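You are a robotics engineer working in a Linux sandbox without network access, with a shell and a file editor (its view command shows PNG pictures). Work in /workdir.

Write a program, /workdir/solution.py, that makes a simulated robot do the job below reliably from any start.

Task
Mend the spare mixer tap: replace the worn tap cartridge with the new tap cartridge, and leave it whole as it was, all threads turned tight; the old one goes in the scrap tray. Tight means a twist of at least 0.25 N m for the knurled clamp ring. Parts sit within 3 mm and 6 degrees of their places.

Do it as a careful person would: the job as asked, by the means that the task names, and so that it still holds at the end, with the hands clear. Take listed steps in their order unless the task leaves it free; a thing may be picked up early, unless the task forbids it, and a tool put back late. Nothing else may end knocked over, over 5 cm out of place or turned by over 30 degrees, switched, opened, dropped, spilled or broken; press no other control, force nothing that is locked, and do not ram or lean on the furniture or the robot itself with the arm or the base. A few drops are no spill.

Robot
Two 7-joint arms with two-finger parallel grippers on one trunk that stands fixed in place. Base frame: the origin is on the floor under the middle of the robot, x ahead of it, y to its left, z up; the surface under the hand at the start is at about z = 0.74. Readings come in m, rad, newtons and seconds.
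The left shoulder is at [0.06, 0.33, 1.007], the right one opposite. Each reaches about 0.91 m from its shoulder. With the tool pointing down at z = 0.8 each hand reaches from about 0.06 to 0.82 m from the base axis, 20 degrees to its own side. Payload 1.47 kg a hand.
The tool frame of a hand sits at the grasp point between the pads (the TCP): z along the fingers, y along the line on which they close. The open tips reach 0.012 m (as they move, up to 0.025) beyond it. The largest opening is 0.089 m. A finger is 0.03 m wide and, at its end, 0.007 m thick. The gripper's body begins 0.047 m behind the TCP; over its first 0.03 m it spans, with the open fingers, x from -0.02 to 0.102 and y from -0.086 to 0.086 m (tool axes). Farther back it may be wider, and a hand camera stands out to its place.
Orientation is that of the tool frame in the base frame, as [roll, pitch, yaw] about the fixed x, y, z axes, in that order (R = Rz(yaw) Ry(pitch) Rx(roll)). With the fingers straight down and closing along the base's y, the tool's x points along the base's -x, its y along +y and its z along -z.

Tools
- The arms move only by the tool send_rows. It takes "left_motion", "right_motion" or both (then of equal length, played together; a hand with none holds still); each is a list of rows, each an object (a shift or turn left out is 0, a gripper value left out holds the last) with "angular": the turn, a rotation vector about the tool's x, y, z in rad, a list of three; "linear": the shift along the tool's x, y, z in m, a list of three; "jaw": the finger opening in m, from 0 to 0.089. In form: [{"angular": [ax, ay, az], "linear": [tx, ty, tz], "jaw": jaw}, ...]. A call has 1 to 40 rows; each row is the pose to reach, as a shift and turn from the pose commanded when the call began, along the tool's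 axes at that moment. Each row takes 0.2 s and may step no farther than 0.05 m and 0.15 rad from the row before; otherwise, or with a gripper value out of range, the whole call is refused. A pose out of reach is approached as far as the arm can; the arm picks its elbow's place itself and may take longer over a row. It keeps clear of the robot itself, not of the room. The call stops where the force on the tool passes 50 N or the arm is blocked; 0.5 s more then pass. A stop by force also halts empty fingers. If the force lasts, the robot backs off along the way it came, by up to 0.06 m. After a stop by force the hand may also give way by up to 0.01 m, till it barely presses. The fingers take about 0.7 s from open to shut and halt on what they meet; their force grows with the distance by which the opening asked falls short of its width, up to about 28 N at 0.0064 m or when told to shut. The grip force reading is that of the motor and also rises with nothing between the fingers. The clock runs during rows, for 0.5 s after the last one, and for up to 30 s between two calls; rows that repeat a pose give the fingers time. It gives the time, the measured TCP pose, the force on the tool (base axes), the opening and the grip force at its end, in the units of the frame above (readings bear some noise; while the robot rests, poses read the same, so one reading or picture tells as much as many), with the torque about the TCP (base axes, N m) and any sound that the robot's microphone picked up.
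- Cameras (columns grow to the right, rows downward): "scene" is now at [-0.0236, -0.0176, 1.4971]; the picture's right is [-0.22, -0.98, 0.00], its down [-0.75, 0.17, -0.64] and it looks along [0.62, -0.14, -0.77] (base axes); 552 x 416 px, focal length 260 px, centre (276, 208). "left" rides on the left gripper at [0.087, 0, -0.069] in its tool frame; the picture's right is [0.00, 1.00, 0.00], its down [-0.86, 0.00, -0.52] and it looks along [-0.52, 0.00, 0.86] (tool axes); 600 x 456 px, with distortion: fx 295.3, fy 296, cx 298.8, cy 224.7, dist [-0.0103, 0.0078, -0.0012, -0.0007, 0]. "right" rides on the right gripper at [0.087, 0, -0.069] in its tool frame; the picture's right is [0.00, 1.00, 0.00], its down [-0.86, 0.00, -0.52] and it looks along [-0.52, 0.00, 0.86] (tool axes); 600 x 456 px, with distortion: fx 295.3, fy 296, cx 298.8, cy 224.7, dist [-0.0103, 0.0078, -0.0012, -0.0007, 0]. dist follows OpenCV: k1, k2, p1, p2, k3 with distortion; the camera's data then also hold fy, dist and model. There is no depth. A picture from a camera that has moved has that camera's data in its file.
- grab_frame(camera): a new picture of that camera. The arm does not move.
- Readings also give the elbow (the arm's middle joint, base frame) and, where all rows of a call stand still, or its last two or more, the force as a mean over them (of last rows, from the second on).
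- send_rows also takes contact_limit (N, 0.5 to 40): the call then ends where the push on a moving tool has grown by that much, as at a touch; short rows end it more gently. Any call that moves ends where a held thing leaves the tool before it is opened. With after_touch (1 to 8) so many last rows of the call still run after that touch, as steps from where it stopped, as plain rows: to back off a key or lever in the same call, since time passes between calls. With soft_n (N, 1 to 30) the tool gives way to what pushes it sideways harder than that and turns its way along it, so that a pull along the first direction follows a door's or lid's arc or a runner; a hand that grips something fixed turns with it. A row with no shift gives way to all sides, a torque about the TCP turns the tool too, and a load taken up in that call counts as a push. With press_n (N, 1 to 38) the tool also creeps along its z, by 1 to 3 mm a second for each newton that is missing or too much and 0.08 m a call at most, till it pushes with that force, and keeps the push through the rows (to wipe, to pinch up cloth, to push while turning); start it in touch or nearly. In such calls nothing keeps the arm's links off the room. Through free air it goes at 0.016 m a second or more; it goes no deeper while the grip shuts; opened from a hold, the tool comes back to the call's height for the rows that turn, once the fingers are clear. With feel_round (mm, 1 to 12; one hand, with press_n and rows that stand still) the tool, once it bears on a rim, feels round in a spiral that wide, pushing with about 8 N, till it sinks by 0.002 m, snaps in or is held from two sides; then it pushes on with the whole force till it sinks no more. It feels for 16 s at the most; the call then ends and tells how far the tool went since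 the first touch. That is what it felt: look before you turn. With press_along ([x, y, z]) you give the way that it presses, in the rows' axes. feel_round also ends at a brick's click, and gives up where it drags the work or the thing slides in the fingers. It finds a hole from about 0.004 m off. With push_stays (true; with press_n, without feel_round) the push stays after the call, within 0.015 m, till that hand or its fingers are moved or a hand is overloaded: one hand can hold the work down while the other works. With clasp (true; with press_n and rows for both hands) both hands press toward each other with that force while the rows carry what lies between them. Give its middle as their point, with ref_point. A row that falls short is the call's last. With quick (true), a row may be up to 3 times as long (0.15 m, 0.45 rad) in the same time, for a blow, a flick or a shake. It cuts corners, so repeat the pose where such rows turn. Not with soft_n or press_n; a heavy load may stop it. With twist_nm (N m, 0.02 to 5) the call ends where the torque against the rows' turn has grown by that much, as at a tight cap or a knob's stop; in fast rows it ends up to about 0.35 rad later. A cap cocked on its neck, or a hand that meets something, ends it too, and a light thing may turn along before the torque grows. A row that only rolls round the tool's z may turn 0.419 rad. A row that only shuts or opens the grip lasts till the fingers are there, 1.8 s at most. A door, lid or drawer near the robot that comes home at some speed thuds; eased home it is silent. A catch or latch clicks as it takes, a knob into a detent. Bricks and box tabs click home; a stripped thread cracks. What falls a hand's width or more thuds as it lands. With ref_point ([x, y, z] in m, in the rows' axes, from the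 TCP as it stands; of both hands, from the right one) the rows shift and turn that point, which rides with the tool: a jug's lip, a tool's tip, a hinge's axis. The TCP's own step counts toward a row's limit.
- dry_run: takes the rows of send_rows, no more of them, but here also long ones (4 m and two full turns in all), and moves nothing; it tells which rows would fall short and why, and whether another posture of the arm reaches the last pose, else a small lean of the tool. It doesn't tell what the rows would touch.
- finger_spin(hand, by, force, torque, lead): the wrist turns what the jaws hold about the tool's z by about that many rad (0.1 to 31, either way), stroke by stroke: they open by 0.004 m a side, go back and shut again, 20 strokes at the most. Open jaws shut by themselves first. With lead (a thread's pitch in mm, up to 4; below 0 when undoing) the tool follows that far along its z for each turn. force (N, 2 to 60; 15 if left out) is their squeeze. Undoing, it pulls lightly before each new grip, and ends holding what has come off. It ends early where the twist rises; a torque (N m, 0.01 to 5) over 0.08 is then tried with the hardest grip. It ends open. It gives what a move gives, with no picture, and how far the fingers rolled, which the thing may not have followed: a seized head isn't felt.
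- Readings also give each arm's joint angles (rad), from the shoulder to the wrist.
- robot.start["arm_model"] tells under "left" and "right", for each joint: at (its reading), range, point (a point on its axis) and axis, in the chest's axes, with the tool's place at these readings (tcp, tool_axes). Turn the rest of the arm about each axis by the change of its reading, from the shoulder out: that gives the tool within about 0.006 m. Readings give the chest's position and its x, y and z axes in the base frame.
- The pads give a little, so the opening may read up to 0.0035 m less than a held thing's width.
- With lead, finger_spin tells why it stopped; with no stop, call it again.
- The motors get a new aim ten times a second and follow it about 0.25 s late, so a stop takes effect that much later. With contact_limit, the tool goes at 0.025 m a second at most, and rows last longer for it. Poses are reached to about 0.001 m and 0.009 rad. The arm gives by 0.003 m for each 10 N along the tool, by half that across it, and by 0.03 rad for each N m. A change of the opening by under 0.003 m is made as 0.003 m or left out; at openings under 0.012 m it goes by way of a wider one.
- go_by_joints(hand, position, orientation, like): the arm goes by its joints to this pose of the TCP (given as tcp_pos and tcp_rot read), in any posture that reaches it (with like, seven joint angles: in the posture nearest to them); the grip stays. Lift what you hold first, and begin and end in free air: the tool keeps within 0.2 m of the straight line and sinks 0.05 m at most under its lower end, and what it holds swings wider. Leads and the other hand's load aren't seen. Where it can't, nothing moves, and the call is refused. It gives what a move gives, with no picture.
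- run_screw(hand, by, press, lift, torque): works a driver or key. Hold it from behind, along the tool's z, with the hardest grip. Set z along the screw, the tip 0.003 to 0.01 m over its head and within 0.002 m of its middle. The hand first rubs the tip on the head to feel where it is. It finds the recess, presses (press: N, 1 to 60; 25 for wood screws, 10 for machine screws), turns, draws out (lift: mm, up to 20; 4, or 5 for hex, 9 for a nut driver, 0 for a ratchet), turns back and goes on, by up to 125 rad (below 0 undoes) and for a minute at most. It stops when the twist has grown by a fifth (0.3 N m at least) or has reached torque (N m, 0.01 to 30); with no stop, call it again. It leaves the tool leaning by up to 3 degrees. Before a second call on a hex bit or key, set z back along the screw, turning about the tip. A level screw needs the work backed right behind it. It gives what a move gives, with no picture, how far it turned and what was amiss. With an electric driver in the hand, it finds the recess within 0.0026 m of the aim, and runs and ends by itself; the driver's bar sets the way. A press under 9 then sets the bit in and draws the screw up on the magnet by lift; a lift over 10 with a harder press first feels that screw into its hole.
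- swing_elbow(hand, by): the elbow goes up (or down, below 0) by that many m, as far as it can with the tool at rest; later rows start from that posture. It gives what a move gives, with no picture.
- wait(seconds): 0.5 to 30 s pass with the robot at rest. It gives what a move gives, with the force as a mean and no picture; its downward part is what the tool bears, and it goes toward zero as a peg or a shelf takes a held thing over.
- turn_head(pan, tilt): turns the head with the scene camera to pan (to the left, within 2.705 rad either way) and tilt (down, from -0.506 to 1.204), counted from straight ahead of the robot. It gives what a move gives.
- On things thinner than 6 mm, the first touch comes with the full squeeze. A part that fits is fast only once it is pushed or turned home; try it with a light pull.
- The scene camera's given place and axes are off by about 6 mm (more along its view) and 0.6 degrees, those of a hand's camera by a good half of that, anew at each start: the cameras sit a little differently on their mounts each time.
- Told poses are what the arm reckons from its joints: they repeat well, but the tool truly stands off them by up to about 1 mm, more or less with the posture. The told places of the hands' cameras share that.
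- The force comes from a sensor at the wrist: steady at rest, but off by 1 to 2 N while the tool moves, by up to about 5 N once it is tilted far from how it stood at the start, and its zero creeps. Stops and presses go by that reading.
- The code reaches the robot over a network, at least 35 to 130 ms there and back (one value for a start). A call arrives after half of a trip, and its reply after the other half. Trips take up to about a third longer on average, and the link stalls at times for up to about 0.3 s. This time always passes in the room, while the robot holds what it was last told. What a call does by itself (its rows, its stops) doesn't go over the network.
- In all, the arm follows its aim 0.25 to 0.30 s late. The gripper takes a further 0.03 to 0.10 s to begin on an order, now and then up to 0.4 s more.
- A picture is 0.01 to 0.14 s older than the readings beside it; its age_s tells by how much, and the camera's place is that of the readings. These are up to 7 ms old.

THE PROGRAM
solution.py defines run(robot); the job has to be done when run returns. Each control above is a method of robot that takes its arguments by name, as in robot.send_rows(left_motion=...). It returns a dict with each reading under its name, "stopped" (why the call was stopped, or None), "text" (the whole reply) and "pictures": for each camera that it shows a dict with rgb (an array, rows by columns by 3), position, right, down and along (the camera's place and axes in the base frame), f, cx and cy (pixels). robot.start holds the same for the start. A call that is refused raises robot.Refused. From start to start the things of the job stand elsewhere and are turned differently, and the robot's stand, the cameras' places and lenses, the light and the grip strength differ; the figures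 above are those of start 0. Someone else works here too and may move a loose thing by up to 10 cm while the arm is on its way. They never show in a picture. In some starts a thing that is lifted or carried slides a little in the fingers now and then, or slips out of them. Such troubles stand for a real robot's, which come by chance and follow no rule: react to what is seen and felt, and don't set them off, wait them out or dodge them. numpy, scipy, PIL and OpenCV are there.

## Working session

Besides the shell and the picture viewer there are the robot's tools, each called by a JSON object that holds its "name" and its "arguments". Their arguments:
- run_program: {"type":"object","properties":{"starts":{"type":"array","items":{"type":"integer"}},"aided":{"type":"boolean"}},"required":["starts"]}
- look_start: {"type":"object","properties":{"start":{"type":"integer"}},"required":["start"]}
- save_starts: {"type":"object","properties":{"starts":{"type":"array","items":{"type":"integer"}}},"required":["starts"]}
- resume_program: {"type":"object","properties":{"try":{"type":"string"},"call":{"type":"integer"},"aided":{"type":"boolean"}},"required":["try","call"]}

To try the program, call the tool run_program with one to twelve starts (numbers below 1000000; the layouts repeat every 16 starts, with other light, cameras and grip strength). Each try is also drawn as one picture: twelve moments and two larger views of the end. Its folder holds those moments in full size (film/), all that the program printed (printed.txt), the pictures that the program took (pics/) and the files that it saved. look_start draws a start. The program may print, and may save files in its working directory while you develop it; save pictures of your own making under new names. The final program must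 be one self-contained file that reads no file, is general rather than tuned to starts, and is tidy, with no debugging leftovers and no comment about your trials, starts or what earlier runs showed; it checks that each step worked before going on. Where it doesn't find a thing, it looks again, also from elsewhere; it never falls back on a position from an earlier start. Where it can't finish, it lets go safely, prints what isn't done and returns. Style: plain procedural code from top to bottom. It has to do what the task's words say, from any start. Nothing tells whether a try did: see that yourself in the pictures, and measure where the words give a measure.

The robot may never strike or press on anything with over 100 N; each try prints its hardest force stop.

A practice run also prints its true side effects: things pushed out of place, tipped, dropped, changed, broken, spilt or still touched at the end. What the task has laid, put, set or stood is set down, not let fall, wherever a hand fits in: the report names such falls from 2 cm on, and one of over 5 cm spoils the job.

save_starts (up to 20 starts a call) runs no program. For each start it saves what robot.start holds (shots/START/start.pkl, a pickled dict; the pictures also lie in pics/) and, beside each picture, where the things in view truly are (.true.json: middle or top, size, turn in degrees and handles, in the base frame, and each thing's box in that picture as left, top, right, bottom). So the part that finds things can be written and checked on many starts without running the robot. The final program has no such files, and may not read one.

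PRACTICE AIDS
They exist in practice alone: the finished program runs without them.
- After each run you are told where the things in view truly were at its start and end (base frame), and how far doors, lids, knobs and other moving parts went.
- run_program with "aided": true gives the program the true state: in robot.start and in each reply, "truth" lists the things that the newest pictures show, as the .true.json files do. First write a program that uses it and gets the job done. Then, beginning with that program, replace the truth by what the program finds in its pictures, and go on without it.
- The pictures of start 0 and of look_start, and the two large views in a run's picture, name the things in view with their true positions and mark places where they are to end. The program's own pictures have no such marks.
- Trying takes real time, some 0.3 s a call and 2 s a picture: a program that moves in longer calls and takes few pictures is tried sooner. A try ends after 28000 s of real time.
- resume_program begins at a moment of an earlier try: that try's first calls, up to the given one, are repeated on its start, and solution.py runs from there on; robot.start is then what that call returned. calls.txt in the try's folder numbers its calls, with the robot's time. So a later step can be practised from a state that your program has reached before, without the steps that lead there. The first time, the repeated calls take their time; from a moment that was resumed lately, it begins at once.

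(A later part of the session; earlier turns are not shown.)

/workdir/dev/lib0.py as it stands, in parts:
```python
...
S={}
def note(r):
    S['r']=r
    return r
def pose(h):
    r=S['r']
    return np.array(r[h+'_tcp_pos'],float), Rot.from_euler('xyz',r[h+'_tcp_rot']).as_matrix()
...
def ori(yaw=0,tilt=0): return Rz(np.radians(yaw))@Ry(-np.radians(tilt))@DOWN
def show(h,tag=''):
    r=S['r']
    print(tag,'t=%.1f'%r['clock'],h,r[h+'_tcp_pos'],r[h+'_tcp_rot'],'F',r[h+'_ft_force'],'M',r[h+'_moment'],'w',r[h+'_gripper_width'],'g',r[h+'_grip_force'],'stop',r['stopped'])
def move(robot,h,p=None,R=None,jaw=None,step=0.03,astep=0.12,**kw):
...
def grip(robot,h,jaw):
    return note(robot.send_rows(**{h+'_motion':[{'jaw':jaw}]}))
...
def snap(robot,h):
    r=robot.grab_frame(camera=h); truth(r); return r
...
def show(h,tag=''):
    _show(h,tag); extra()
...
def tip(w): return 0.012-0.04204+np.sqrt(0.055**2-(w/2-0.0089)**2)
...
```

```bash
cd /workdir; head -32 runs/007_start0/printed.txt | cut -c1-170; cat > dev/crop.py <<'E'
import sys
from PIL import Image
# usage: crop.py out cols scale l t r b files...  (box in the 180-rotated picture)
out,cols,scale=sys.argv[1],int(sys.argv[2]),float(sys.argv[3])
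box=tuple(int(x) for x in sys.argv[4:8])
ims=[Image.open(f).convert('RGB').rotate(180).crop(box) for f in sys.argv[8:]]
ims=[i.resize((int(i.width*scale),int(i.height*scale)),Image.LANCZOS) for i in ims]
w=max(i.width for i in ims);h=max(i.height for i in ims)
rows=(len(ims)+cols-1)//cols
m=Image.new('RGB',(w*cols,h*rows))
for k,i in enumerate(ims): m.paste(i,((k%cols)*w,(k//cols)*h))
m.save(out)
E
f=($(ls runs/007_start0/pics/*right.png)); echo ${#f[@]} ${f[@]##*/}; python3 dev/crop.py pics/a.png 5 1.6 190 60 410 330 ${f[@]: -15}
```

```text
21.29069074876198 [2.997, -1.26, -1.686, 1.087, -1.241, 1.628, -2.581]
lift t=345.4 [0.6501, -0.0314, 0.9594] [-3.14, 0.0, -2.77] F [0.1, -0.8, -0.7] M [0.11, -0.01, 0.02] w 0.0409 g 27.9 
lift t=349.6 [0.6507, -0.0308, 0.9605] [3.138, -0.007, 1.571] F [-0.2, 0.0, -1.3] M [0.02, -0.05, 0.01] w 0.0409 g 28.2 
     new tap cartridge [[0.48, 0.002, 0.777], [0.026, 0.029, 0.074], 27.0, 0, [0.74, 0.814]]
     slip washer [[0.65, -0.03, 0.857], [0.029, 0.029, 0.005], -90.0, 0, [0.855, 0.86]]
     heat stop ring [[0.481, -0.11, 0.743], [0.027, 0.027, 0.006], -90.0, 0, [0.74, 0.746]]
     tap handle [[0.401, -0.23, 0.753], [0.1, 0.04, 0.026], -90.0, 0, [0.74, 0.766]]
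     knurled clamp ring [[0.651, -0.031, 0.938], [0.041, 0.041, 0.024], -157.0, 1, [0.925, 0.951]]
     tap cover [[0.4, -0.11, 0.759], [0.048, 0.048, 0.038], -90.0, 0, [0.74, 0.778]]
     worn tap cartridge [[0.648, -0.03, 0.856], [0.026, 0.029, 0.074], -90.0, 0, [0.819, 0.893]]
     tap scrap [[0.545, -0.205, 0.744], [0.084, 0.084], -90.0]
set t=355.8 [0.4001, -0.0202, 0.775] [-3.138, 0.0, 1.569] F [0.1, 0.2, -0.1] M [-0.02, 0.01, 0.01] w 0.0409 g 27.8 stopped in row 7 (right hand): the force on the tool ch
open t=357.0 [0.4001, -0.0202, 0.775] [-3.138, 0.0, 1.569] F [0.1, 0.0, -0.3] M [-0.01, 0.0, 0.01] w 0.0605 g 0.1 
     knurled clamp ring [[0.4, -0.02, 0.752], [0.041, 0.041, 0.024], -157.0, 0, [0.74, 0.764]]
look t=364.9 [0.6336, -0.0304, 0.9168] [-3.14, 0.429, 3.14] F [0.3, -0.5, -0.2] M [0.08, -0.02, 0.05] w 0.0887 g 0.1 
down t=372.8 [0.6503, -0.0302, 0.8794] [-3.138, -0.002, 1.569] F [-0.1, -0.2, -0.4] M [0.02, -0.03, 0.0] w 0.0425 g 0.0 
grip t=374.3 [0.6502, -0.0302, 0.8794] [-3.138, -0.002, 1.569] F [0.0, -0.2, -0.4] M [0.03, -0.01, 0.0] w 0.0284 g 27.9 
     slip washer [[0.65, -0.03, 0.858], [0.029, 0.029, 0.005], -90.0, 0, [0.855, 0.86]]
lift t=375.7 [0.6501, -0.0297, 0.8842] [3.136, 0.0, 1.569] F [0.3, -0.6, -0.4] M [0.09, 0.04, 0.01] w 0.0284 g 27.7 
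lift t=376.7 [0.65, -0.0298, 0.8851] [-3.136, -0.002, 1.578] F [-0.1, 0.3, -1.0] M [-0.05, -0.04, 0.02] w 0.0284 g 28.2 
lift t=378.3 [0.65, -0.0301, 0.8896] [3.136, 0.0, 1.569] F [0.2, 0.0, -0.4] M [0.01, 0.02, 0.01] w 0.0284 g 27.8 
lift t=380.6 [0.6496, -0.0314, 0.9603] [3.136, 0.0, 1.569] F [0.0, -0.3, -0.5] M [0.04, -0.02, 0.01] w 0.0284 g 27.6 
     slip washer [[0.65, -0.031, 0.939], [0.029, 0.029, 0.005], -90.0, 0, [0.936, 0.941]]
set t=387.0 [0.4806, -0.0605, 0.7652] [-3.138, 0.0, 1.569] F [-0.1, -0.2, 0.0] M [0.01, -0.03, 0.02] w 0.0284 g 27.9 stopped in row 10 (right hand): the force on the tool
open t=388.0 [0.4806, -0.0605, 0.7652] [-3.138, 0.0, 1.569] F [0.0, -0.2, -0.3] M [0.02, -0.03, 0.01] w 0.0448 g 0.0 
     slip washer [[0.48, -0.06, 0.742], [0.029, 0.029, 0.005], -90.0, 0, [0.74, 0.745]]
look t=396.0 [0.6332, -0.0301, 0.9174] [-3.136, 0.433, 3.141] F [-0.3, -0.2, -0.5] M [0.03, -0.1, 0.03] w 0.0887 g 0.0 
down t=403.9 [0.6503, -0.0303, 0.8819] [-3.136, -0.002, 1.571] F [-0.1, -0.2, -0.4] M [0.02, -0.04, 0.01] w 0.032 g 0.1 
grip t=404.9 [0.6502, -0.0302, 0.882] [-3.136, -0.002, 1.571] F [-0.2, 0.0, -0.1] M [0.01, -0.03, 0.02] w 0.0167 g 27.9 
lift t=406.1 [0.6501, -0.0303, 0.8851] [3.138, 0.002, 1.571] F [0.3, -0.4, -0.7] M [0.05, 0.04, 0.0] w 0.0167 g 27.8 
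lift t=407.3 [0.6497, -0.0294, 0.8881] [-3.136, 0.0, 1.571] F [0.4, -1.1, -1.0] M [-0.01, 0.0, 0.01] w 0.0167 g 27.8 
lift t=408.5 [0.6497, -0.0299, 0.8907] [3.136, -0.007, 1.571] F [0.0, -0.5, -0.5] M [0.05, 0.01, 0.01] w 0.0167 g 27.9 
15 108_right.png 115_right.png 119_right.png 121_right.png 127_right.png 132_right.png 138_right.png 143_right.png 145_right.png 150_right.png 161_right.png 169_right.png 173_right.png 175_right.png 177_right.png
```

View /workdir/pics/a.png

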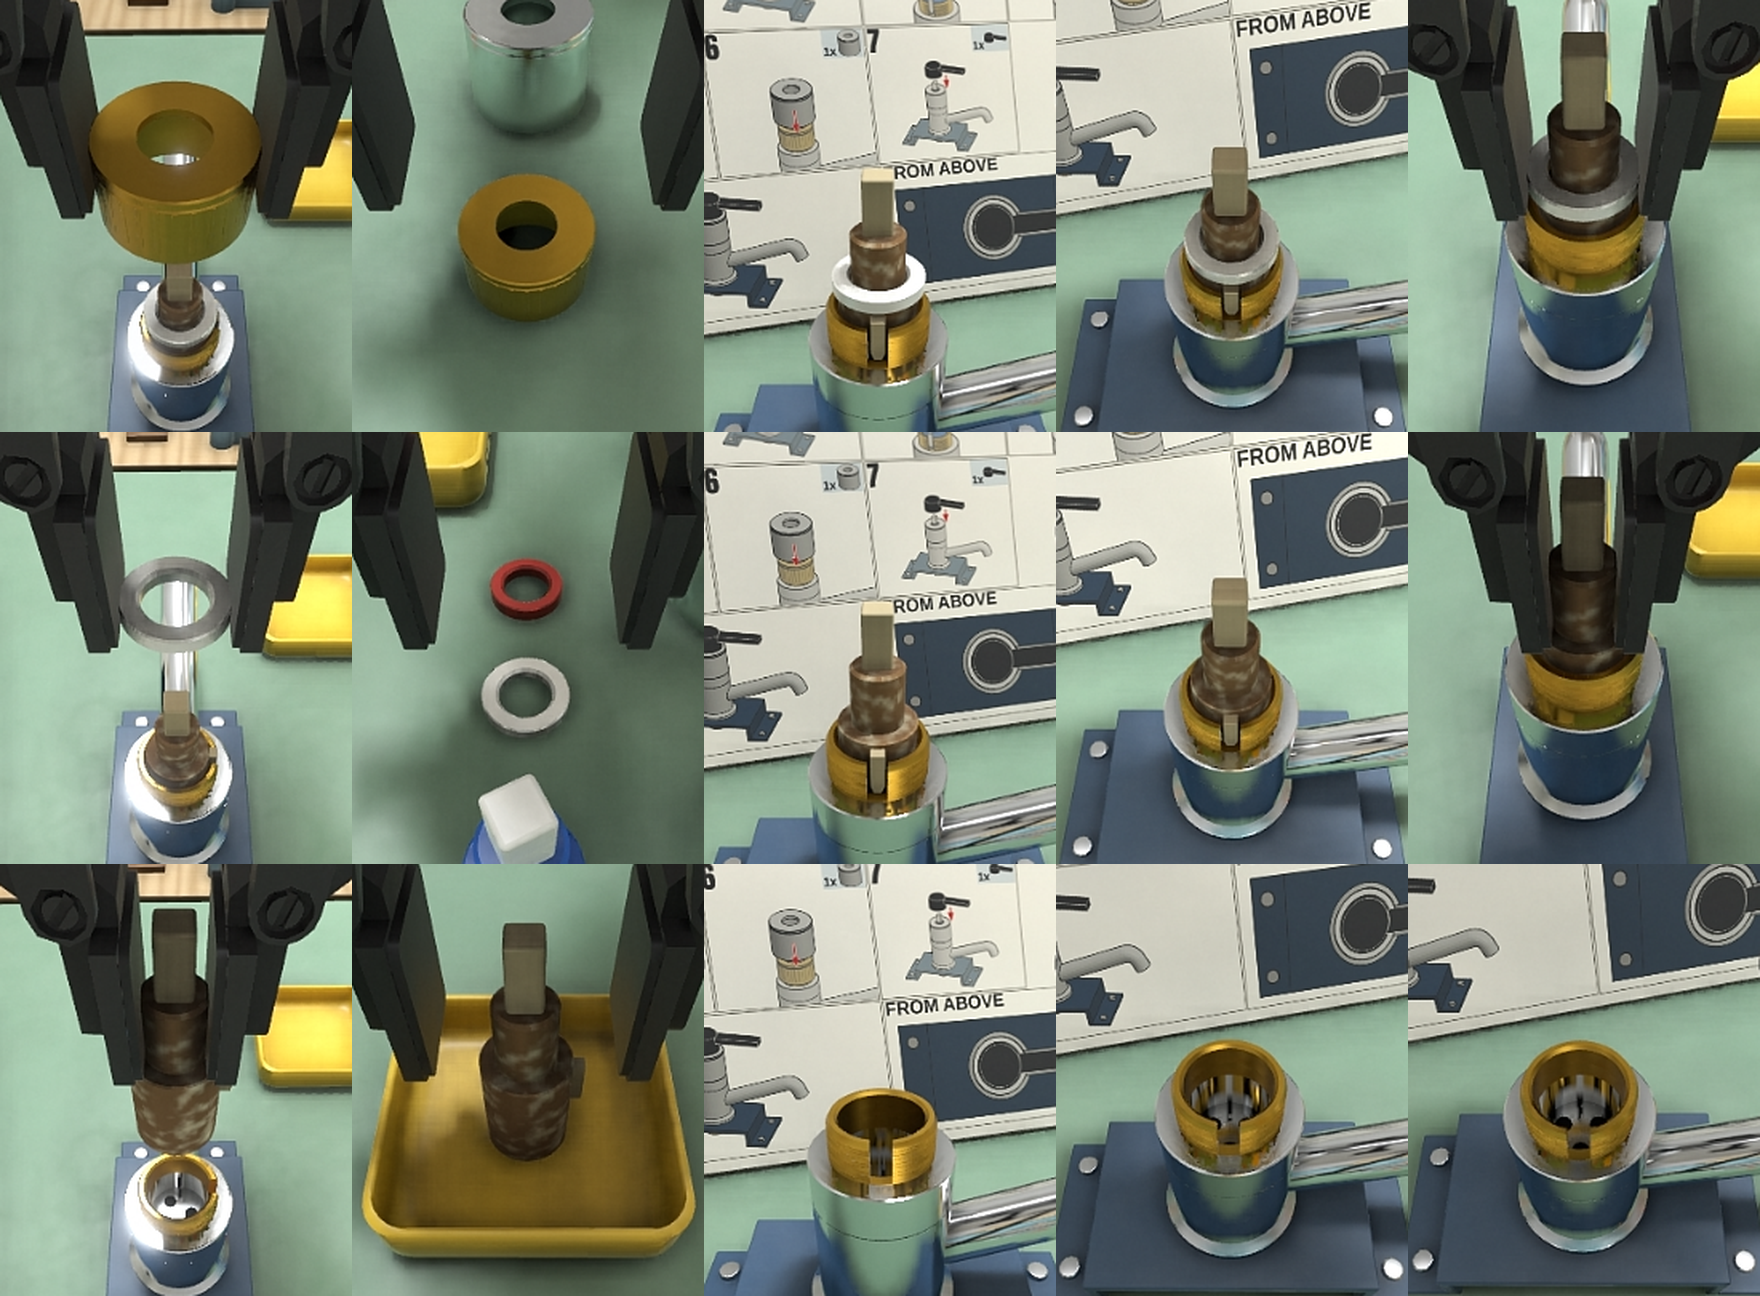

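```bash
cd /workdir; tail -2 runs/007_start0/calls.txt
cat >> dev/lib0.py <<'E'
def fetch(robot,h,xy,ztip,w,yaw):
    z=ztip+tip(w)
    move(robot,h,[*xy,0.96],ori(yaw),jaw=w+0.014)
    move(robot,h,[*xy,z+0.05],ori(yaw)); snap(robot,h)
    move(robot,h,[*xy,z+0.01],ori(yaw),step=0.015)
    move(robot,h,[*xy,z],ori(yaw),step=0.003,contact_limit=6); show(h,'down')
    grip(robot,h,0.0); show(h,'grip'); snap(robot,h)
    move(robot,h,[*xy,0.98],ori(yaw),step=0.02)
def probe(robot,h,c,yaw,z0,z1,dz=0.003,lim=12):
    move(robot,h,[*c,0.98],ori(yaw))
    move(robot,h,[*c,z0],ori(yaw),step=0.01); snap(robot,h)
    z=z0
    while z>z1:
        z-=dz
        r=move(robot,h,[*c,z],ori(yaw),step=0.001,contact_limit=lim); 
        f=np.linalg.norm(r[h+'_ft_force'])
        if f>1.5 or r['stopped'] or 'heard' in r['text']: show(h,'ins')
        if r['stopped'] or f>25: break
    snap(robot,h)
def press(robot,h,n,rows=8,**kw):
    r=note(robot.send_rows(**{h+'_motion':[{}]*rows},press_n=n,**kw)); show(h,'press'); snap(robot,h)
def leave(robot,h,jaw):
    grip(robot,h,jaw); p,R=pose(h); move(robot,h,[p[0],p[1],0.96],R,step=0.015); snap(robot,h)
E
cat dev/lib0.py > solution.py; cat >> solution.py <<'E'
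def run(robot):
    note(robot.start)
    h='right'
    c=np.array([0.65,-0.03])
    move(robot,h,[0.6,-0.05,0.97],ori(0))
    move(robot,h,[0.5,-0.05,0.97],ori(-120))
    k=np.radians(-63); n=np.array([0.48,0.002])-0.0017*np.array([np.cos(k),np.sin(k)])
    fetch(robot,h,n,0.797,0.010,-243)
    move(robot,h,[0.5,-0.05,0.98],ori(-120))
    probe(robot,h,c,0,0.94,0.895)
    press(robot,h,15)
    leave(robot,h,0.03)
    fetch(robot,h,[0.48,-0.06],0.7408,0.0285,-90)
    probe(robot,h,c,-90,0.905,0.876,lim=4)
    leave(robot,h,0.04)
    fetch(robot,h,[0.40,-0.02],0.744,0.041,-90)
    probe(robot,h,c,-90,0.90,0.86,lim=5)
E
```

```text
146 435.5 s send_rows
147 435.5 s grab_frame
```

{"name": "resume_program", "arguments": {"try": "runs/007_start0", "call": 144, "aided": true}}

```text
start 0: the program ran to its end; ended at 550 s after 82 calls; force stops 0; side effects: tap nut is still touched; picture: runs/008_start0/film.png
truly, at the start (base frame, m): new tap cartridge middle [0.48, 0.002, 0.777], turned 27.0 degrees; tap handle middle [0.65, -0.06, 0.887], turned -90.0 degrees; tap cover middle [0.65, -0.03, 0.854], turned -90.0 degrees; tap scrap top [0.545, -0.205, 0.744], turned -90.0 degrees; scrap tray middle [0.545, -0.205, 0.751], turned -90.0 degrees; valve knob middle [0.53, 0.215, 0.751], turned -90.0 degrees; swivel spout middle [0.522, 0.36, 0.815], turned -90.0 degrees
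truly, at the end (base frame, m): new tap cartridge middle [0.649, -0.03, 0.856], turned -90.0 degrees; slip washer middle [0.65, -0.03, 0.857], turned -90.0 degrees; heat stop ring middle [0.481, -0.11, 0.743], turned -90.0 degrees; tap handle middle [0.401, -0.23, 0.753], turned -90.0 degrees; knurled clamp ring middle [0.65, -0.03, 0.855], turned -157.0 degrees; tap cover middle [0.4, -0.11, 0.759], turned -90.0 degrees; worn tap cartridge middle [0.544, -0.204, 0.781], turned -90.0 degrees; tap scrap top [0.545, -0.205, 0.744], turned -90.0 degrees; tap leaflet middle [0.871, -0.017, 0.873], turned -77.0 degrees; scrap tray middle [0.545, -0.205, 0.751], turned -90.0 degrees; sediment cartridge middle [0.615, 0.215, 0.78], turned -90.0 degrees; valve knob middle [0.53, 0.215, 0.751], turned -90.0 degrees; mineral cartridge middle [0.66, 0.285, 0.78], turned -90.0 degrees; carbon cartridge middle [0.57, 0.285, 0.78], turned -90.0 degrees; swivel spout middle [0.522, 0.36, 0.815], turned -90.0 degrees
 -0.09, 0.01] w 0.0092 g 27.4 
     new tap cartridge [[0.648, -0.031, 0.895], [0.026, 0.029, 0.074], -90.0, 0, [0.858, 0.932]]
ins t=468.1 [0.6501, -0.0301, 0.9251] [3.138, 0.002, 3.141] F [-1.9, -0.2, 0.3] M [-0.01, 0.14, 0.02] w 0.0088 g 27.6 
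ins t=479.7 [0.6506, -0.0304, 0.9011] [3.137, -0.004, 3.133] F [-0.5, -0.4, 4.6] M [-0.07, 0.01, -0.01] w 0.0088 g 27.7 
ins t=481.8 [0.65, -0.0298, 0.9008] [3.14, 0.002, -3.137] F [-0.8, -1.1, 11.4] M [-0.04, 0.07, 0.01] w 0.0088 g 27.7 
     new tap cartridge [[0.649, -0.03, 0.856], [0.026, 0.029, 0.074], -90.0, 0, [0.819, 0.893]]
press t=484.0 [0.65, -0.0297, 0.9007] [3.138, 0.004, -3.137] F [-1.3, -1.5, 15.2] M [-0.07, 0.09, 0.0] w 0.0088 g 28.1 
down t=494.8 [0.4806, -0.0605, 0.766] [-3.138, -0.005, 1.574] F [-0.2, -0.1, -0.4] M [0.01, -0.06, 0.02] w 0.0428 g 0.0 
grip t=496.0 [0.4806, -0.0606, 0.7661] [-3.138, -0.005, 1.574] F [-0.2, -0.3, -0.4] M [0.04, -0.04, 0.02] w 0.0284 g 27.7 
     slip washer [[0.481, -0.06, 0.743], [0.029, 0.029, 0.005], -90.0, 0, [0.74, 0.745]]
     slip washer [[0.65, -0.03, 0.881], [0.029, 0.029, 0.005], -90.0, 0, [0.878, 0.883]]
ins t=515.0 [0.65, -0.03, 0.8811] [3.14, 0.008, 1.568] F [0.3, 0.0, 1.6] M [0.07, -0.05, -0.01] w 0.0284 g 28.3 
ins t=516.3 [0.6501, -0.0303, 0.8809] [3.138, -0.002, 1.567] F [-0.5, -0.7, 4.6] M [0.03, 0.1, 0.0] w 0.0284 g 27.2 
ins t=517.6 [0.6503, -0.0304, 0.8809] [-3.136, -0.004, 1.576] F [0.3, -0.5, 0.8] M [0.08, 0.05, 0.0] w 0.0284 g 28.3 stopped in row 3 (right hand): the force on the tool changed by as much as was asked; the 
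     slip washer [[0.65, -0.03, 0.857], [0.029, 0.029, 0.005], -90.0, 0, [0.855, 0.86]]
down t=527.2 [0.4006, -0.0206, 0.7672] [3.138, 0.0, 1.566] F [-0.1, 0.0, 0.1] M [0.01, -0.02, 0.0] w 0.0547 g 0.0 
grip t=528.2 [0.4005, -0.0205, 0.7672] [3.138, 0.0, 1.566] F [0.0, -0.1, 0.1] M [0.03, -0.02, 0.0] w 0.0409 g 27.8 
     knurled clamp ring [[0.401, -0.02, 0.752], [0.041, 0.041, 0.024], -157.0, 0, [0.74, 0.764]]
     knurled clamp ring [[0.65, -0.03, 0.885], [0.041, 0.041, 0.024], -157.0, 0, [0.873, 0.897]]
ins t=543.6 [0.6501, -0.0306, 0.8845] [-3.134, -0.002, 1.565] F [0.1, -0.1, -1.6] M [0.02, 0.0, -0.01] w 0.0409 g 28.2 
ins t=550.4 [0.6499, -0.0298, 0.8703] [3.14, 0.0, 1.571] F [-0.2, -0.6, -0.4] M [0.05, -0.01, -0.03] w 0.0409 g 27.5 stopped in row 4 (right hand): the force on the tool changed by as much as was asked; the 
     knurled clamp ring [[0.65, -0.03, 0.855], [0.041, 0.041, 0.024], -157.0, 0, [0.843, 0.867]]
```

```bash
cd /workdir; cat runs/008_start0/printed.txt | cut -c1-170 | head -70; tail -3 runs/008_start0/calls.txt
```

```text
     new tap cartridge [[0.48, 0.002, 0.777], [0.026, 0.029, 0.074], 27.0, 0, [0.74, 0.814]]
     slip washer [[0.48, -0.06, 0.742], [0.029, 0.029, 0.005], -90.0, 0, [0.74, 0.745]]
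     heat stop ring [[0.481, -0.11, 0.743], [0.027, 0.027, 0.006], -90.0, 0, [0.74, 0.746]]
     tap handle [[0.401, -0.23, 0.753], [0.1, 0.04, 0.026], -90.0, 0, [0.74, 0.766]]
     knurled clamp ring [[0.4, -0.02, 0.752], [0.041, 0.041, 0.024], -157.0, 0, [0.74, 0.764]]
     tap cover [[0.4, -0.11, 0.759], [0.048, 0.048, 0.038], -90.0, 0, [0.74, 0.778]]
     worn tap cartridge [[0.544, -0.204, 0.781], [0.026, 0.029, 0.074], -90.0, 0, [0.744, 0.818]]
     tap scrap [[0.545, -0.205, 0.744], [0.084, 0.084], -90.0]
down t=448.2 [0.4789, 0.0038, 0.8217] [-3.136, -0.001, -1.099] F [-0.3, -0.3, 0.0] M [0.04, -0.07, 0.01] w 0.0245 g 0.1 
grip t=449.4 [0.4789, 0.0038, 0.8217] [-3.135, -0.002, -1.1] F [-0.4, -0.2, -0.1] M [0.02, -0.09, 0.01] w 0.0092 g 27.4 
     new tap cartridge [[0.648, -0.031, 0.895], [0.026, 0.029, 0.074], -90.0, 0, [0.858, 0.932]]
ins t=468.1 [0.6501, -0.0301, 0.9251] [3.138, 0.002, 3.141] F [-1.9, -0.2, 0.3] M [-0.01, 0.14, 0.02] w 0.0088 g 27.6 
ins t=479.7 [0.6506, -0.0304, 0.9011] [3.137, -0.004, 3.133] F [-0.5, -0.4, 4.6] M [-0.07, 0.01, -0.01] w 0.0088 g 27.7 
ins t=481.8 [0.65, -0.0298, 0.9008] [3.14, 0.002, -3.137] F [-0.8, -1.1, 11.4] M [-0.04, 0.07, 0.01] w 0.0088 g 27.7 
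     new tap cartridge [[0.649, -0.03, 0.856], [0.026, 0.029, 0.074], -90.0, 0, [0.819, 0.893]]
press t=484.0 [0.65, -0.0297, 0.9007] [3.138, 0.004, -3.137] F [-1.3, -1.5, 15.2] M [-0.07, 0.09, 0.0] w 0.0088 g 28.1 
down t=494.8 [0.4806, -0.0605, 0.766] [-3.138, -0.005, 1.574] F [-0.2, -0.1, -0.4] M [0.01, -0.06, 0.02] w 0.0428 g 0.0 
grip t=496.0 [0.4806, -0.0606, 0.7661] [-3.138, -0.005, 1.574] F [-0.2, -0.3, -0.4] M [0.04, -0.04, 0.02] w 0.0284 g 27.7 
     slip washer [[0.481, -0.06, 0.743], [0.029, 0.029, 0.005], -90.0, 0, [0.74, 0.745]]
     slip washer [[0.65, -0.03, 0.881], [0.029, 0.029, 0.005], -90.0, 0, [0.878, 0.883]]
ins t=515.0 [0.65, -0.03, 0.8811] [3.14, 0.008, 1.568] F [0.3, 0.0, 1.6] M [0.07, -0.05, -0.01] w 0.0284 g 28.3 
ins t=516.3 [0.6501, -0.0303, 0.8809] [3.138, -0.002, 1.567] F [-0.5, -0.7, 4.6] M [0.03, 0.1, 0.0] w 0.0284 g 27.2 
ins t=517.6 [0.6503, -0.0304, 0.8809] [-3.136, -0.004, 1.576] F [0.3, -0.5, 0.8] M [0.08, 0.05, 0.0] w 0.0284 g 28.3 stopped in row 3 (right hand): the force on the tool 
     slip washer [[0.65, -0.03, 0.857], [0.029, 0.029, 0.005], -90.0, 0, [0.855, 0.86]]
down t=527.2 [0.4006, -0.0206, 0.7672] [3.138, 0.0, 1.566] F [-0.1, 0.0, 0.1] M [0.01, -0.02, 0.0] w 0.0547 g 0.0 
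grip t=528.2 [0.4005, -0.0205, 0.7672] [3.138, 0.0, 1.566] F [0.0, -0.1, 0.1] M [0.03, -0.02, 0.0] w 0.0409 g 27.8 
     knurled clamp ring [[0.401, -0.02, 0.752], [0.041, 0.041, 0.024], -157.0, 0, [0.74, 0.764]]
     knurled clamp ring [[0.65, -0.03, 0.885], [0.041, 0.041, 0.024], -157.0, 0, [0.873, 0.897]]
ins t=543.6 [0.6501, -0.0306, 0.8845] [-3.134, -0.002, 1.565] F [0.1, -0.1, -1.6] M [0.02, 0.0, -0.01] w 0.0409 g 28.2 
ins t=550.4 [0.6499, -0.0298, 0.8703] [3.14, 0.0, 1.571] F [-0.2, -0.6, -0.4] M [0.05, -0.01, -0.03] w 0.0409 g 27.5 stopped in row 4 (right hand): the force on the tool 
     knurled clamp ring [[0.65, -0.03, 0.855], [0.041, 0.041, 0.024], -157.0, 0, [0.843, 0.867]]
224 548.8 s send_rows
225 550.4 s send_rows
226 550.4 s grab_frame
```

```bash
cd /workdir; cat dev/lib0.py > solution.py; cat >> solution.py <<'E'
def run(robot):
    note(robot.start)
    h='right'
    c=np.array([0.65,-0.03])
    for k in range(4):
        r=note(robot.finger_spin(hand=h,by=7,force=25,lead=1.5,torque=0.35)); show(h,'spin'); snap(robot,h)
        if r['stopped']: break
    p,R=pose(h)
    print(S['r']['right_joint angles'])
    move(robot,h,[*c,p[2]],ori(-90)); show(h,'back')
    grip(robot,h,0); show(h,'grip')
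    for k in range(3):
        r=note(robot.send_rows(right_motion=[{'angular':[0,0,0.01*(i+1)]} for i in range(15)]+[{'angular':[0,0,0.15]}]*3,twist_nm=0.4)); show(h,'twist'); snap(robot,h)
        if r['stopped']: break
    leave(robot,h,0.06)
    fetch(robot,h,[0.481,-0.11],0.7408,0.027,-90)
    probe(robot,h,c,-90,0.915,0.88,lim=4)
    leave(robot,h,0.04)
    fetch(robot,h,[0.40,-0.11],0.752,0.048,-90)
    probe(robot,h,c,-90,0.925,0.86,lim=5)
    press(robot,h,15)
    leave(robot,h,0.065)
    fetch(robot,h,[0.401,-0.2],0.745,0.040,-90)
    probe(robot,h,c,-90,0.93,0.89,lim=5)
    press(robot,h,15)
    leave(robot,h,0.06)
E
```

```text
(no output)
```

{"name": "resume_program", "arguments": {"try": "runs/008_start0", "call": 225, "aided": true}}

```text
start 0: the program ran to its end; ended at 773 s after 105 calls; force stops 0; side effects: none; picture: runs/009_start0/film.png
truly, at the start (base frame, m): new tap cartridge middle [0.48, 0.002, 0.777], turned 27.0 degrees; tap handle middle [0.65, -0.06, 0.887], turned -90.0 degrees; tap cover middle [0.65, -0.03, 0.854], turned -90.0 degrees; tap scrap top [0.545, -0.205, 0.744], turned -90.0 degrees; scrap tray middle [0.545, -0.205, 0.751], turned -90.0 degrees; valve knob middle [0.53, 0.215, 0.751], turned -90.0 degrees; swivel spout middle [0.522, 0.36, 0.815], turned -90.0 degrees
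truly, at the end (base frame, m): new tap cartridge middle [0.649, -0.03, 0.856], turned -90.0 degrees; slip washer middle [0.65, -0.03, 0.857], turned -90.0 degrees; heat stop ring middle [0.65, -0.03, 0.866], turned -90.0 degrees; tap handle middle [0.651, -0.06, 0.888], turned -89.0 degrees; knurled clamp ring middle [0.65, -0.03, 0.851], turned -174.0 degrees; tap cover middle [0.65, -0.029, 0.856], turned -89.0 degrees; worn tap cartridge middle [0.544, -0.204, 0.781], turned -90.0 degrees; tap scrap top [0.545, -0.205, 0.744], turned -90.0 degrees; tap leaflet middle [0.871, -0.017, 0.873], turned -77.0 degrees; scrap tray middle [0.545, -0.205, 0.751], turned -90.0 degrees; sediment cartridge middle [0.615, 0.215, 0.78], turned -90.0 degrees; valve knob middle [0.53, 0.215, 0.751], turned -90.0 degrees; mineral cartridge middle [0.66, 0.285, 0.78], turned -90.0 degrees; carbon cartridge middle [0.57, 0.285, 0.78], turned -90.0 degrees; swivel spout middle [0.522, 0.36, 0.815], turned -90.0 degrees
g 0.1 
grip t=699.5 [0.3995, -0.1099, 0.7744] [3.136, -0.003, 1.573] F [0.1, -0.3, 0.3] M [0.05, -0.02, 0.01] w 0.0484 g 28.2 
     tap cover [[0.4, -0.11, 0.759], [0.048, 0.048, 0.038], -90.0, 0, [0.74, 0.779]]
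     tap cover [[0.65, -0.03, 0.911], [0.048, 0.048, 0.038], -90.0, 0, [0.891, 0.93]]
ins t=732.3 [0.6504, -0.0293, 0.8707] [-3.14, 0.0, 1.572] F [-0.1, -0.7, 0.6] M [0.07, 0.03, 0.0] w 0.0484 g 27.8 stopped in row 4 (right hand): the force on the tool changed by as much as was asked; the 
     tap cover [[0.651, -0.03, 0.856], [0.048, 0.048, 0.038], -90.0, 0, [0.836, 0.875]]
press t=734.5 [0.6504, -0.029, 0.8704] [3.137, -0.003, 1.572] F [-3.9, -2.7, 14.0] M [-0.02, 0.13, 0.0] w 0.0484 g 27.9 
     tap cover [[0.651, -0.029, 0.855], [0.048, 0.048, 0.038], -90.0, 0, [0.836, 0.875]]
     tap cover [[0.65, -0.029, 0.856], [0.048, 0.048, 0.038], -90.0, 0, [0.836, 0.875]]
down t=745.3 [0.4013, -0.2, 0.7688] [3.134, -0.003, 1.571] F [0.3, -0.2, 0.1] M [0.03, 0.03, 0.01] w 0.0536 g 0.0 
grip t=746.3 [0.4016, -0.1998, 0.7689] [-3.138, 0.002, 1.573] F [0.4, 0.1, -0.3] M [-0.01, 0.04, 0.01] w 0.04 g 27.9 
     tap handle [[0.402, -0.23, 0.753], [0.1, 0.04, 0.026], -90.0, 0, [0.74, 0.766]]
     tap handle [[0.651, -0.06, 0.913], [0.1, 0.04, 0.026], -89.0, 3, [0.897, 0.928]]
ins t=761.2 [0.6498, -0.0297, 0.912] [3.14, 0.007, 1.571] F [1.4, 0.7, -0.4] M [-0.03, -0.02, 0.0] w 0.04 g 28.1 
ins t=762.6 [0.6499, -0.0301, 0.9107] [-3.14, -0.005, 1.573] F [2.0, 2.2, 0.4] M [0.03, -0.03, -0.02] w 0.04 g 28.2 
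ins t=764.2 [0.65, -0.0298, 0.9052] [-3.14, 0.0, 1.572] F [1.8, 2.2, 0.7] M [0.03, -0.02, -0.01] w 0.04 g 28.2 
ins t=765.4 [0.65, -0.0298, 0.9045] [-3.14, 0.002, 1.572] F [1.5, 1.9, 2.7] M [0.01, 0.01, 0.0] w 0.04 g 27.5 
ins t=767.0 [0.65, -0.0297, 0.9044] [-3.14, 0.003, 1.572] F [0.6, 0.8, 0.8] M [0.0, -0.02, 0.0] w 0.04 g 27.8 stopped in row 5 (right hand): the force on the tool changed by as much as was asked; the 
     tap handle [[0.651, -0.06, 0.887], [0.1, 0.04, 0.026], -89.0, 2, [0.872, 0.902]]
press t=769.2 [0.6505, -0.0297, 0.9038] [3.133, 0.0, 1.571] F [-4.6, -1.5, 15.1] M [-0.15, 0.21, -0.01] w 0.04 g 28.4 
     tap handle [[0.651, -0.06, 0.887], [0.1, 0.04, 0.026], -89.0, 1, [0.873, 0.902]]
     tap cover [[0.65, -0.03, 0.855], [0.048, 0.048, 0.038], -89.0, 0, [0.836, 0.875]]
     tap handle [[0.651, -0.06, 0.888], [0.1, 0.04, 0.026], -89.0, 1, [0.874, 0.901]]
     tap cover [[0.65, -0.029, 0.856], [0.048, 0.048, 0.038], -89.0, 0, [0.836, 0.875]]
```

```bash
cd /workdir; cat runs/009_start0/printed.txt | cut -c1-200 | head -50
```

```text
spin t=570.6 [0.6503, -0.0292, 0.8684] [3.136, 0.0, -2.29] F [0.3, -0.1, -0.3] M [0.01, 0.03, 0.0] w 0.0612 g 0.1 
   >> fingers rolled: 6.999
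   >> strokes: 3
     new tap cartridge [[0.649, -0.03, 0.856], [0.026, 0.029, 0.074], -90.0, 0, [0.819, 0.893]]
     slip washer [[0.65, -0.03, 0.857], [0.029, 0.029, 0.005], -90.0, 0, [0.855, 0.86]]
     heat stop ring [[0.481, -0.11, 0.743], [0.027, 0.027, 0.006], -90.0, 0, [0.74, 0.746]]
     tap handle [[0.401, -0.23, 0.753], [0.1, 0.04, 0.026], -90.0, 0, [0.74, 0.766]]
     knurled clamp ring [[0.65, -0.03, 0.854], [0.041, 0.041, 0.024], 162.0, 0, [0.841, 0.866]]
     tap cover [[0.4, -0.11, 0.759], [0.048, 0.048, 0.038], -90.0, 0, [0.74, 0.778]]
     worn tap cartridge [[0.544, -0.204, 0.781], [0.026, 0.029, 0.074], -90.0, 0, [0.744, 0.818]]
     tap scrap [[0.545, -0.205, 0.744], [0.084, 0.084], -90.0]
spin t=609.4 [0.6499, -0.0296, 0.8663] [-3.142, 0.016, 0.131] F [0.4, -0.2, -0.1] M [0.03, 0.03, 0.0] w 0.0612 g 0.1 
   >> fingers rolled: 6.999
   >> strokes: 4
     knurled clamp ring [[0.65, -0.03, 0.852], [0.041, 0.041, 0.024], 120.0, 0, [0.84, 0.864]]
spin t=638.0 [0.6501, -0.0295, 0.865] [3.141, 0.017, -1.056] F [0.3, -0.1, -0.1] M [0.0, 0.02, 0.0] w 0.0612 g 0.0 the twist at the wrist rose to the torque asked for
   >> fingers rolled: 5.061
   >> strokes: 4
   >> stopped: the twist at the wrist rose to the torque asked for
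     knurled clamp ring [[0.65, -0.03, 0.851], [0.041, 0.041, 0.024], -173.0, 0, [0.839, 0.863]]
[0.616, 0.784, -0.236, 1.216, 0.199, 1.162, 1.424]
back t=643.0 [0.6503, -0.03, 0.8651] [-3.14, 0.002, 1.569] F [0.7, -0.1, -0.2] M [0.01, 0.08, 0.0] w 0.0612 g 0.2 
grip t=644.6 [0.6501, -0.0297, 0.8651] [-3.14, 0.0, 1.569] F [-0.5, -1.2, 0.8] M [0.08, 0.08, 0.15] w 0.0416 g 27.8 
twist t=651.1 [0.65, -0.03, 0.865] [-3.141, -0.002, 1.422] F [1.7, 0.4, -0.6] M [0.05, 0.11, 0.06] w 0.0416 g 27.6 
twist t=657.0 [0.65, -0.0298, 0.8649] [3.141, -0.004, 1.278] F [1.6, 0.6, -0.1] M [0.07, -0.14, 0.01] w 0.0409 g 26.4 
     knurled clamp ring [[0.65, -0.03, 0.851], [0.041, 0.041, 0.024], -174.0, 0, [0.839, 0.863]]
twist t=658.1 [0.65, -0.0297, 0.8649] [3.142, -0.003, 1.269] F [-1.1, -0.6, 0.7] M [0.01, -0.09, 0.25] w 0.0409 g 26.2 stopped in row 3 (right hand): the torque grew by the amount asked; the commanded
down t=667.3 [0.4814, -0.1101, 0.7653] [3.14, -0.002, 1.572] F [0.5, -0.1, -0.4] M [0.02, 0.06, 0.0] w 0.0412 g 0.1 
grip t=668.3 [0.4814, -0.11, 0.7653] [3.14, -0.002, 1.572] F [0.6, 0.0, -0.3] M [-0.01, 0.07, 0.0] w 0.0268 g 28.2 
     heat stop ring [[0.482, -0.11, 0.743], [0.027, 0.027, 0.006], -90.0, 0, [0.74, 0.746]]
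     heat stop ring [[0.65, -0.03, 0.893], [0.027, 0.027, 0.006], -90.0, 0, [0.89, 0.896]]
ins t=688.4 [0.6501, -0.0299, 0.8883] [3.14, -0.002, 1.572] F [0.6, 0.1, 0.1] M [-0.01, 0.05, 0.0] w 0.0268 g 27.4 stopped in row 4 (right hand): the force on the tool changed by as much as was asked;
     heat stop ring [[0.65, -0.03, 0.866], [0.027, 0.027, 0.006], -90.0, 0, [0.863, 0.869]]
down t=697.8 [0.4002, -0.1094, 0.7744] [3.136, 0.003, 1.572] F [0.0, -0.1, 0.2] M [0.02, -0.02, 0.0] w 0.0625 g 0.1 
grip t=699.5 [0.3995, -0.1099, 0.7744] [3.136, -0.003, 1.573] F [0.1, -0.3, 0.3] M [0.05, -0.02, 0.01] w 0.0484 g 28.2 
     tap cover [[0.4, -0.11, 0.759], [0.048, 0.048, 0.038], -90.0, 0, [0.74, 0.779]]
     tap cover [[0.65, -0.03, 0.911], [0.048, 0.048, 0.038], -90.0, 0, [0.891, 0.93]]
ins t=732.3 [0.6504, -0.0293, 0.8707] [-3.14, 0.0, 1.572] F [-0.1, -0.7, 0.6] M [0.07, 0.03, 0.0] w 0.0484 g 27.8 stopped in row 4 (right hand): the force on the tool changed by as much as was asked; 
     tap cover [[0.651, -0.03, 0.856], [0.048, 0.048, 0.038], -90.0, 0, [0.836, 0.875]]
press t=734.5 [0.6504, -0.029, 0.8704] [3.137, -0.003, 1.572] F [-3.9, -2.7, 14.0] M [-0.02, 0.13, 0.0] w 0.0484 g 27.9 
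     tap cover [[0.651, -0.029, 0.855], [0.048, 0.048, 0.038], -90.0, 0, [0.836, 0.875]]
     tap cover [[0.65, -0.029, 0.856], [0.048, 0.048, 0.038], -90.0, 0, [0.836, 0.875]]
down t=745.3 [0.4013, -0.2, 0.7688] [3.134, -0.003, 1.571] F [0.3, -0.2, 0.1] M [0.03, 0.03, 0.01] w 0.0536 g 0.0 
grip t=746.3 [0.4016, -0.1998, 0.7689] [-3.138, 0.002, 1.573] F [0.4, 0.1, -0.3] M [-0.01, 0.04, 0.01] w 0.04 g 27.9 
     tap handle [[0.402, -0.23, 0.753], [0.1, 0.04, 0.026], -90.0, 0, [0.74, 0.766]]
     tap handle [[0.651, -0.06, 0.913], [0.1, 0.04, 0.026], -89.0, 3, [0.897, 0.928]]
ins t=761.2 [0.6498, -0.0297, 0.912] [3.14, 0.007, 1.571] F [1.4, 0.7, -0.4] M [-0.03, -0.02, 0.0] w 0.04 g 28.1 
ins t=762.6 [0.6499, -0.0301, 0.9107] [-3.14, -0.005, 1.573] F [2.0, 2.2, 0.4] M [0.03, -0.03, -0.02] w 0.04 g 28.2 
ins t=764.2 [0.65, -0.0298, 0.9052] [-3.14, 0.0, 1.572] F [1.8, 2.2, 0.7] M [0.03, -0.02, -0.01] w 0.04 g 28.2 
ins t=765.4 [0.65, -0.0298, 0.9045] [-3.14, 0.002, 1.572] F [1.5, 1.9, 2.7] M [0.01, 0.01, 0.0] w 0.04 g 27.5 
```

```bash
cd /workdir; grep -n "732.3\|734.5\|638.0" runs/009_start0/calls.txt; cat dev/lib0.py > solution.py; cat >> solution.py <<'E'
def run(robot):
    note(robot.start)
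    h='right'
    c=np.array([0.65,-0.03])
    for n in (12,16,19,22,25,28,32,36):
        press(robot,h,n)
    leave(robot,h,0.065)
E
```

```text
230:230 638.0 s finger_spin
231:231 638.0 s grab_frame
297:297 732.3 s send_rows
299:299 734.5 s send_rows
```

{"name": "resume_program", "arguments": {"try": "runs/009_start0", "call": 297, "aided": true}}

```text
start 0: the program ran to its end; ended at 753 s after 19 calls; force stops 0; side effects: none; picture: runs/010_start0/film.png
truly, at the start (base frame, m): new tap cartridge middle [0.48, 0.002, 0.777], turned 27.0 degrees; tap handle middle [0.65, -0.06, 0.887], turned -90.0 degrees; tap cover middle [0.65, -0.03, 0.854], turned -90.0 degrees; tap scrap top [0.545, -0.205, 0.744], turned -90.0 degrees; scrap tray middle [0.545, -0.205, 0.751], turned -90.0 degrees; valve knob middle [0.53, 0.215, 0.751], turned -90.0 degrees; swivel spout middle [0.522, 0.36, 0.815], turned -90.0 degrees
truly, at the end (base frame, m): new tap cartridge middle [0.649, -0.03, 0.856], turned -90.0 degrees; heat stop ring middle [0.65, -0.03, 0.866], turned -90.0 degrees; tap handle middle [0.401, -0.23, 0.753], turned -90.0 degrees; knurled clamp ring middle [0.65, -0.03, 0.851], turned -174.0 degrees; tap cover middle [0.65, -0.03, 0.854], turned -90.0 degrees; worn tap cartridge middle [0.544, -0.204, 0.781], turned -90.0 degrees; tap scrap top [0.545, -0.205, 0.744], turned -90.0 degrees; tap leaflet middle [0.871, -0.017, 0.873], turned -77.0 degrees; scrap tray middle [0.545, -0.205, 0.751], turned -90.0 degrees; sediment cartridge middle [0.615, 0.215, 0.78], turned -90.0 degrees; valve knob middle [0.53, 0.215, 0.751], turned -90.0 degrees; mineral cartridge middle [0.66, 0.285, 0.78], turned -90.0 degrees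; carbon cartridge middle [0.57, 0.285, 0.78], turned -90.0 degrees; swivel spout middle [0.522, 0.36, 0.815], turned -90.0 degrees
press t=733.5 [0.6506, -0.0291, 0.8733] [3.14, -0.007, 1.572] F [-4.2, -1.6, 12.1] M [-0.09, 0.15, 0.0] w 0.0484 g 27.6 
     new tap cartridge [[0.649, -0.03, 0.856], [0.026, 0.029, 0.074], -90.0, 0, [0.819, 0.893]]
     heat stop ring [[0.65, -0.03, 0.866], [0.027, 0.027, 0.006], -90.0, 0, [0.863, 0.869]]
     tap handle [[0.401, -0.23, 0.753], [0.1, 0.04, 0.026], -90.0, 0, [0.74, 0.766]]
     knurled clamp ring [[0.65, -0.03, 0.851], [0.041, 0.041, 0.024], -174.0, 0, [0.839, 0.863]]
     tap cover [[0.651, -0.03, 0.855], [0.048, 0.048, 0.038], -90.0, 0, [0.836, 0.875]]
     worn tap cartridge [[0.544, -0.204, 0.781], [0.026, 0.029, 0.074], -90.0, 0, [0.744, 0.818]]
     tap scrap [[0.545, -0.205, 0.744], [0.084, 0.084], -90.0]
press t=735.8 [0.6507, -0.029, 0.8733] [3.14, -0.007, 1.572] F [-6.3, -2.9, 15.9] M [-0.09, 0.21, 0.01] w 0.0484 g 27.9 
press t=738.0 [0.65, -0.0292, 0.8723] [3.14, -0.007, 1.572] F [-7.2, -4.1, 18.0] M [-0.08, 0.22, 0.0] w 0.0484 g 27.9 
   >> heard: snap
     tap cover [[0.65, -0.03, 0.854], [0.048, 0.048, 0.038], -90.0, 0, [0.835, 0.874]]
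press t=740.2 [0.65, -0.0292, 0.8722] [3.14, -0.007, 1.572] F [-9.2, -4.7, 21.8] M [-0.11, 0.33, -0.02] w 0.0484 g 27.6 
press t=742.4 [0.65, -0.0292, 0.8721] [3.14, -0.009, 1.572] F [-9.8, -5.3, 23.1] M [-0.09, 0.39, -0.01] w 0.0484 g 27.9 
press t=744.7 [0.6499, -0.0267, 0.8508] [-3.142, -0.01, 1.572] F [-8.3, -1.9, 16.4] M [-0.08, 0.27, -0.03] w 0.0484 g 27.3 
press t=746.9 [0.65, -0.0262, 0.8458] [3.135, -0.01, 1.574] F [-17.1, -6.6, 33.0] M [-0.15, 0.32, -0.05] w 0.0481 g 27.0 
press t=749.1 [0.65, -0.0262, 0.8458] [3.135, -0.01, 1.574] F [-18.3, -7.4, 35.8] M [-0.17, 0.42, -0.05] w 0.0481 g 26.8
```

```bash
cd /workdir; cat runs/010_start0/printed.txt | cut -c1-200 | grep -v "washer\|cartr\|handle\|scrap" | head -30; cat dev/lib0.py > solution.py; cat >> solution.py <<'E'
def run(robot):
    note(robot.start)
    h='right'
    c=np.array([0.65,-0.03])
    for t in (0.35,0.45,0.6,0.8,1.1,1.5):
        r=note(robot.finger_spin(hand=h,by=2,force=25,lead=1.5,torque=t)); show(h,'spin %.2f'%t); snap(robot,h)
E
```

```text
press t=733.5 [0.6506, -0.0291, 0.8733] [3.14, -0.007, 1.572] F [-4.2, -1.6, 12.1] M [-0.09, 0.15, 0.0] w 0.0484 g 27.6 
     heat stop ring [[0.65, -0.03, 0.866], [0.027, 0.027, 0.006], -90.0, 0, [0.863, 0.869]]
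     knurled clamp ring [[0.65, -0.03, 0.851], [0.041, 0.041, 0.024], -174.0, 0, [0.839, 0.863]]
     tap cover [[0.651, -0.03, 0.855], [0.048, 0.048, 0.038], -90.0, 0, [0.836, 0.875]]
press t=735.8 [0.6507, -0.029, 0.8733] [3.14, -0.007, 1.572] F [-6.3, -2.9, 15.9] M [-0.09, 0.21, 0.01] w 0.0484 g 27.9 
press t=738.0 [0.65, -0.0292, 0.8723] [3.14, -0.007, 1.572] F [-7.2, -4.1, 18.0] M [-0.08, 0.22, 0.0] w 0.0484 g 27.9 
   >> heard: snap
     tap cover [[0.65, -0.03, 0.854], [0.048, 0.048, 0.038], -90.0, 0, [0.835, 0.874]]
press t=740.2 [0.65, -0.0292, 0.8722] [3.14, -0.007, 1.572] F [-9.2, -4.7, 21.8] M [-0.11, 0.33, -0.02] w 0.0484 g 27.6 
press t=742.4 [0.65, -0.0292, 0.8721] [3.14, -0.009, 1.572] F [-9.8, -5.3, 23.1] M [-0.09, 0.39, -0.01] w 0.0484 g 27.9 
press t=744.7 [0.6499, -0.0267, 0.8508] [-3.142, -0.01, 1.572] F [-8.3, -1.9, 16.4] M [-0.08, 0.27, -0.03] w 0.0484 g 27.3 
press t=746.9 [0.65, -0.0262, 0.8458] [3.135, -0.01, 1.574] F [-17.1, -6.6, 33.0] M [-0.15, 0.32, -0.05] w 0.0481 g 27.0 
press t=749.1 [0.65, -0.0262, 0.8458] [3.135, -0.01, 1.574] F [-18.3, -7.4, 35.8] M [-0.17, 0.42, -0.05] w 0.0481 g 26.8 
```

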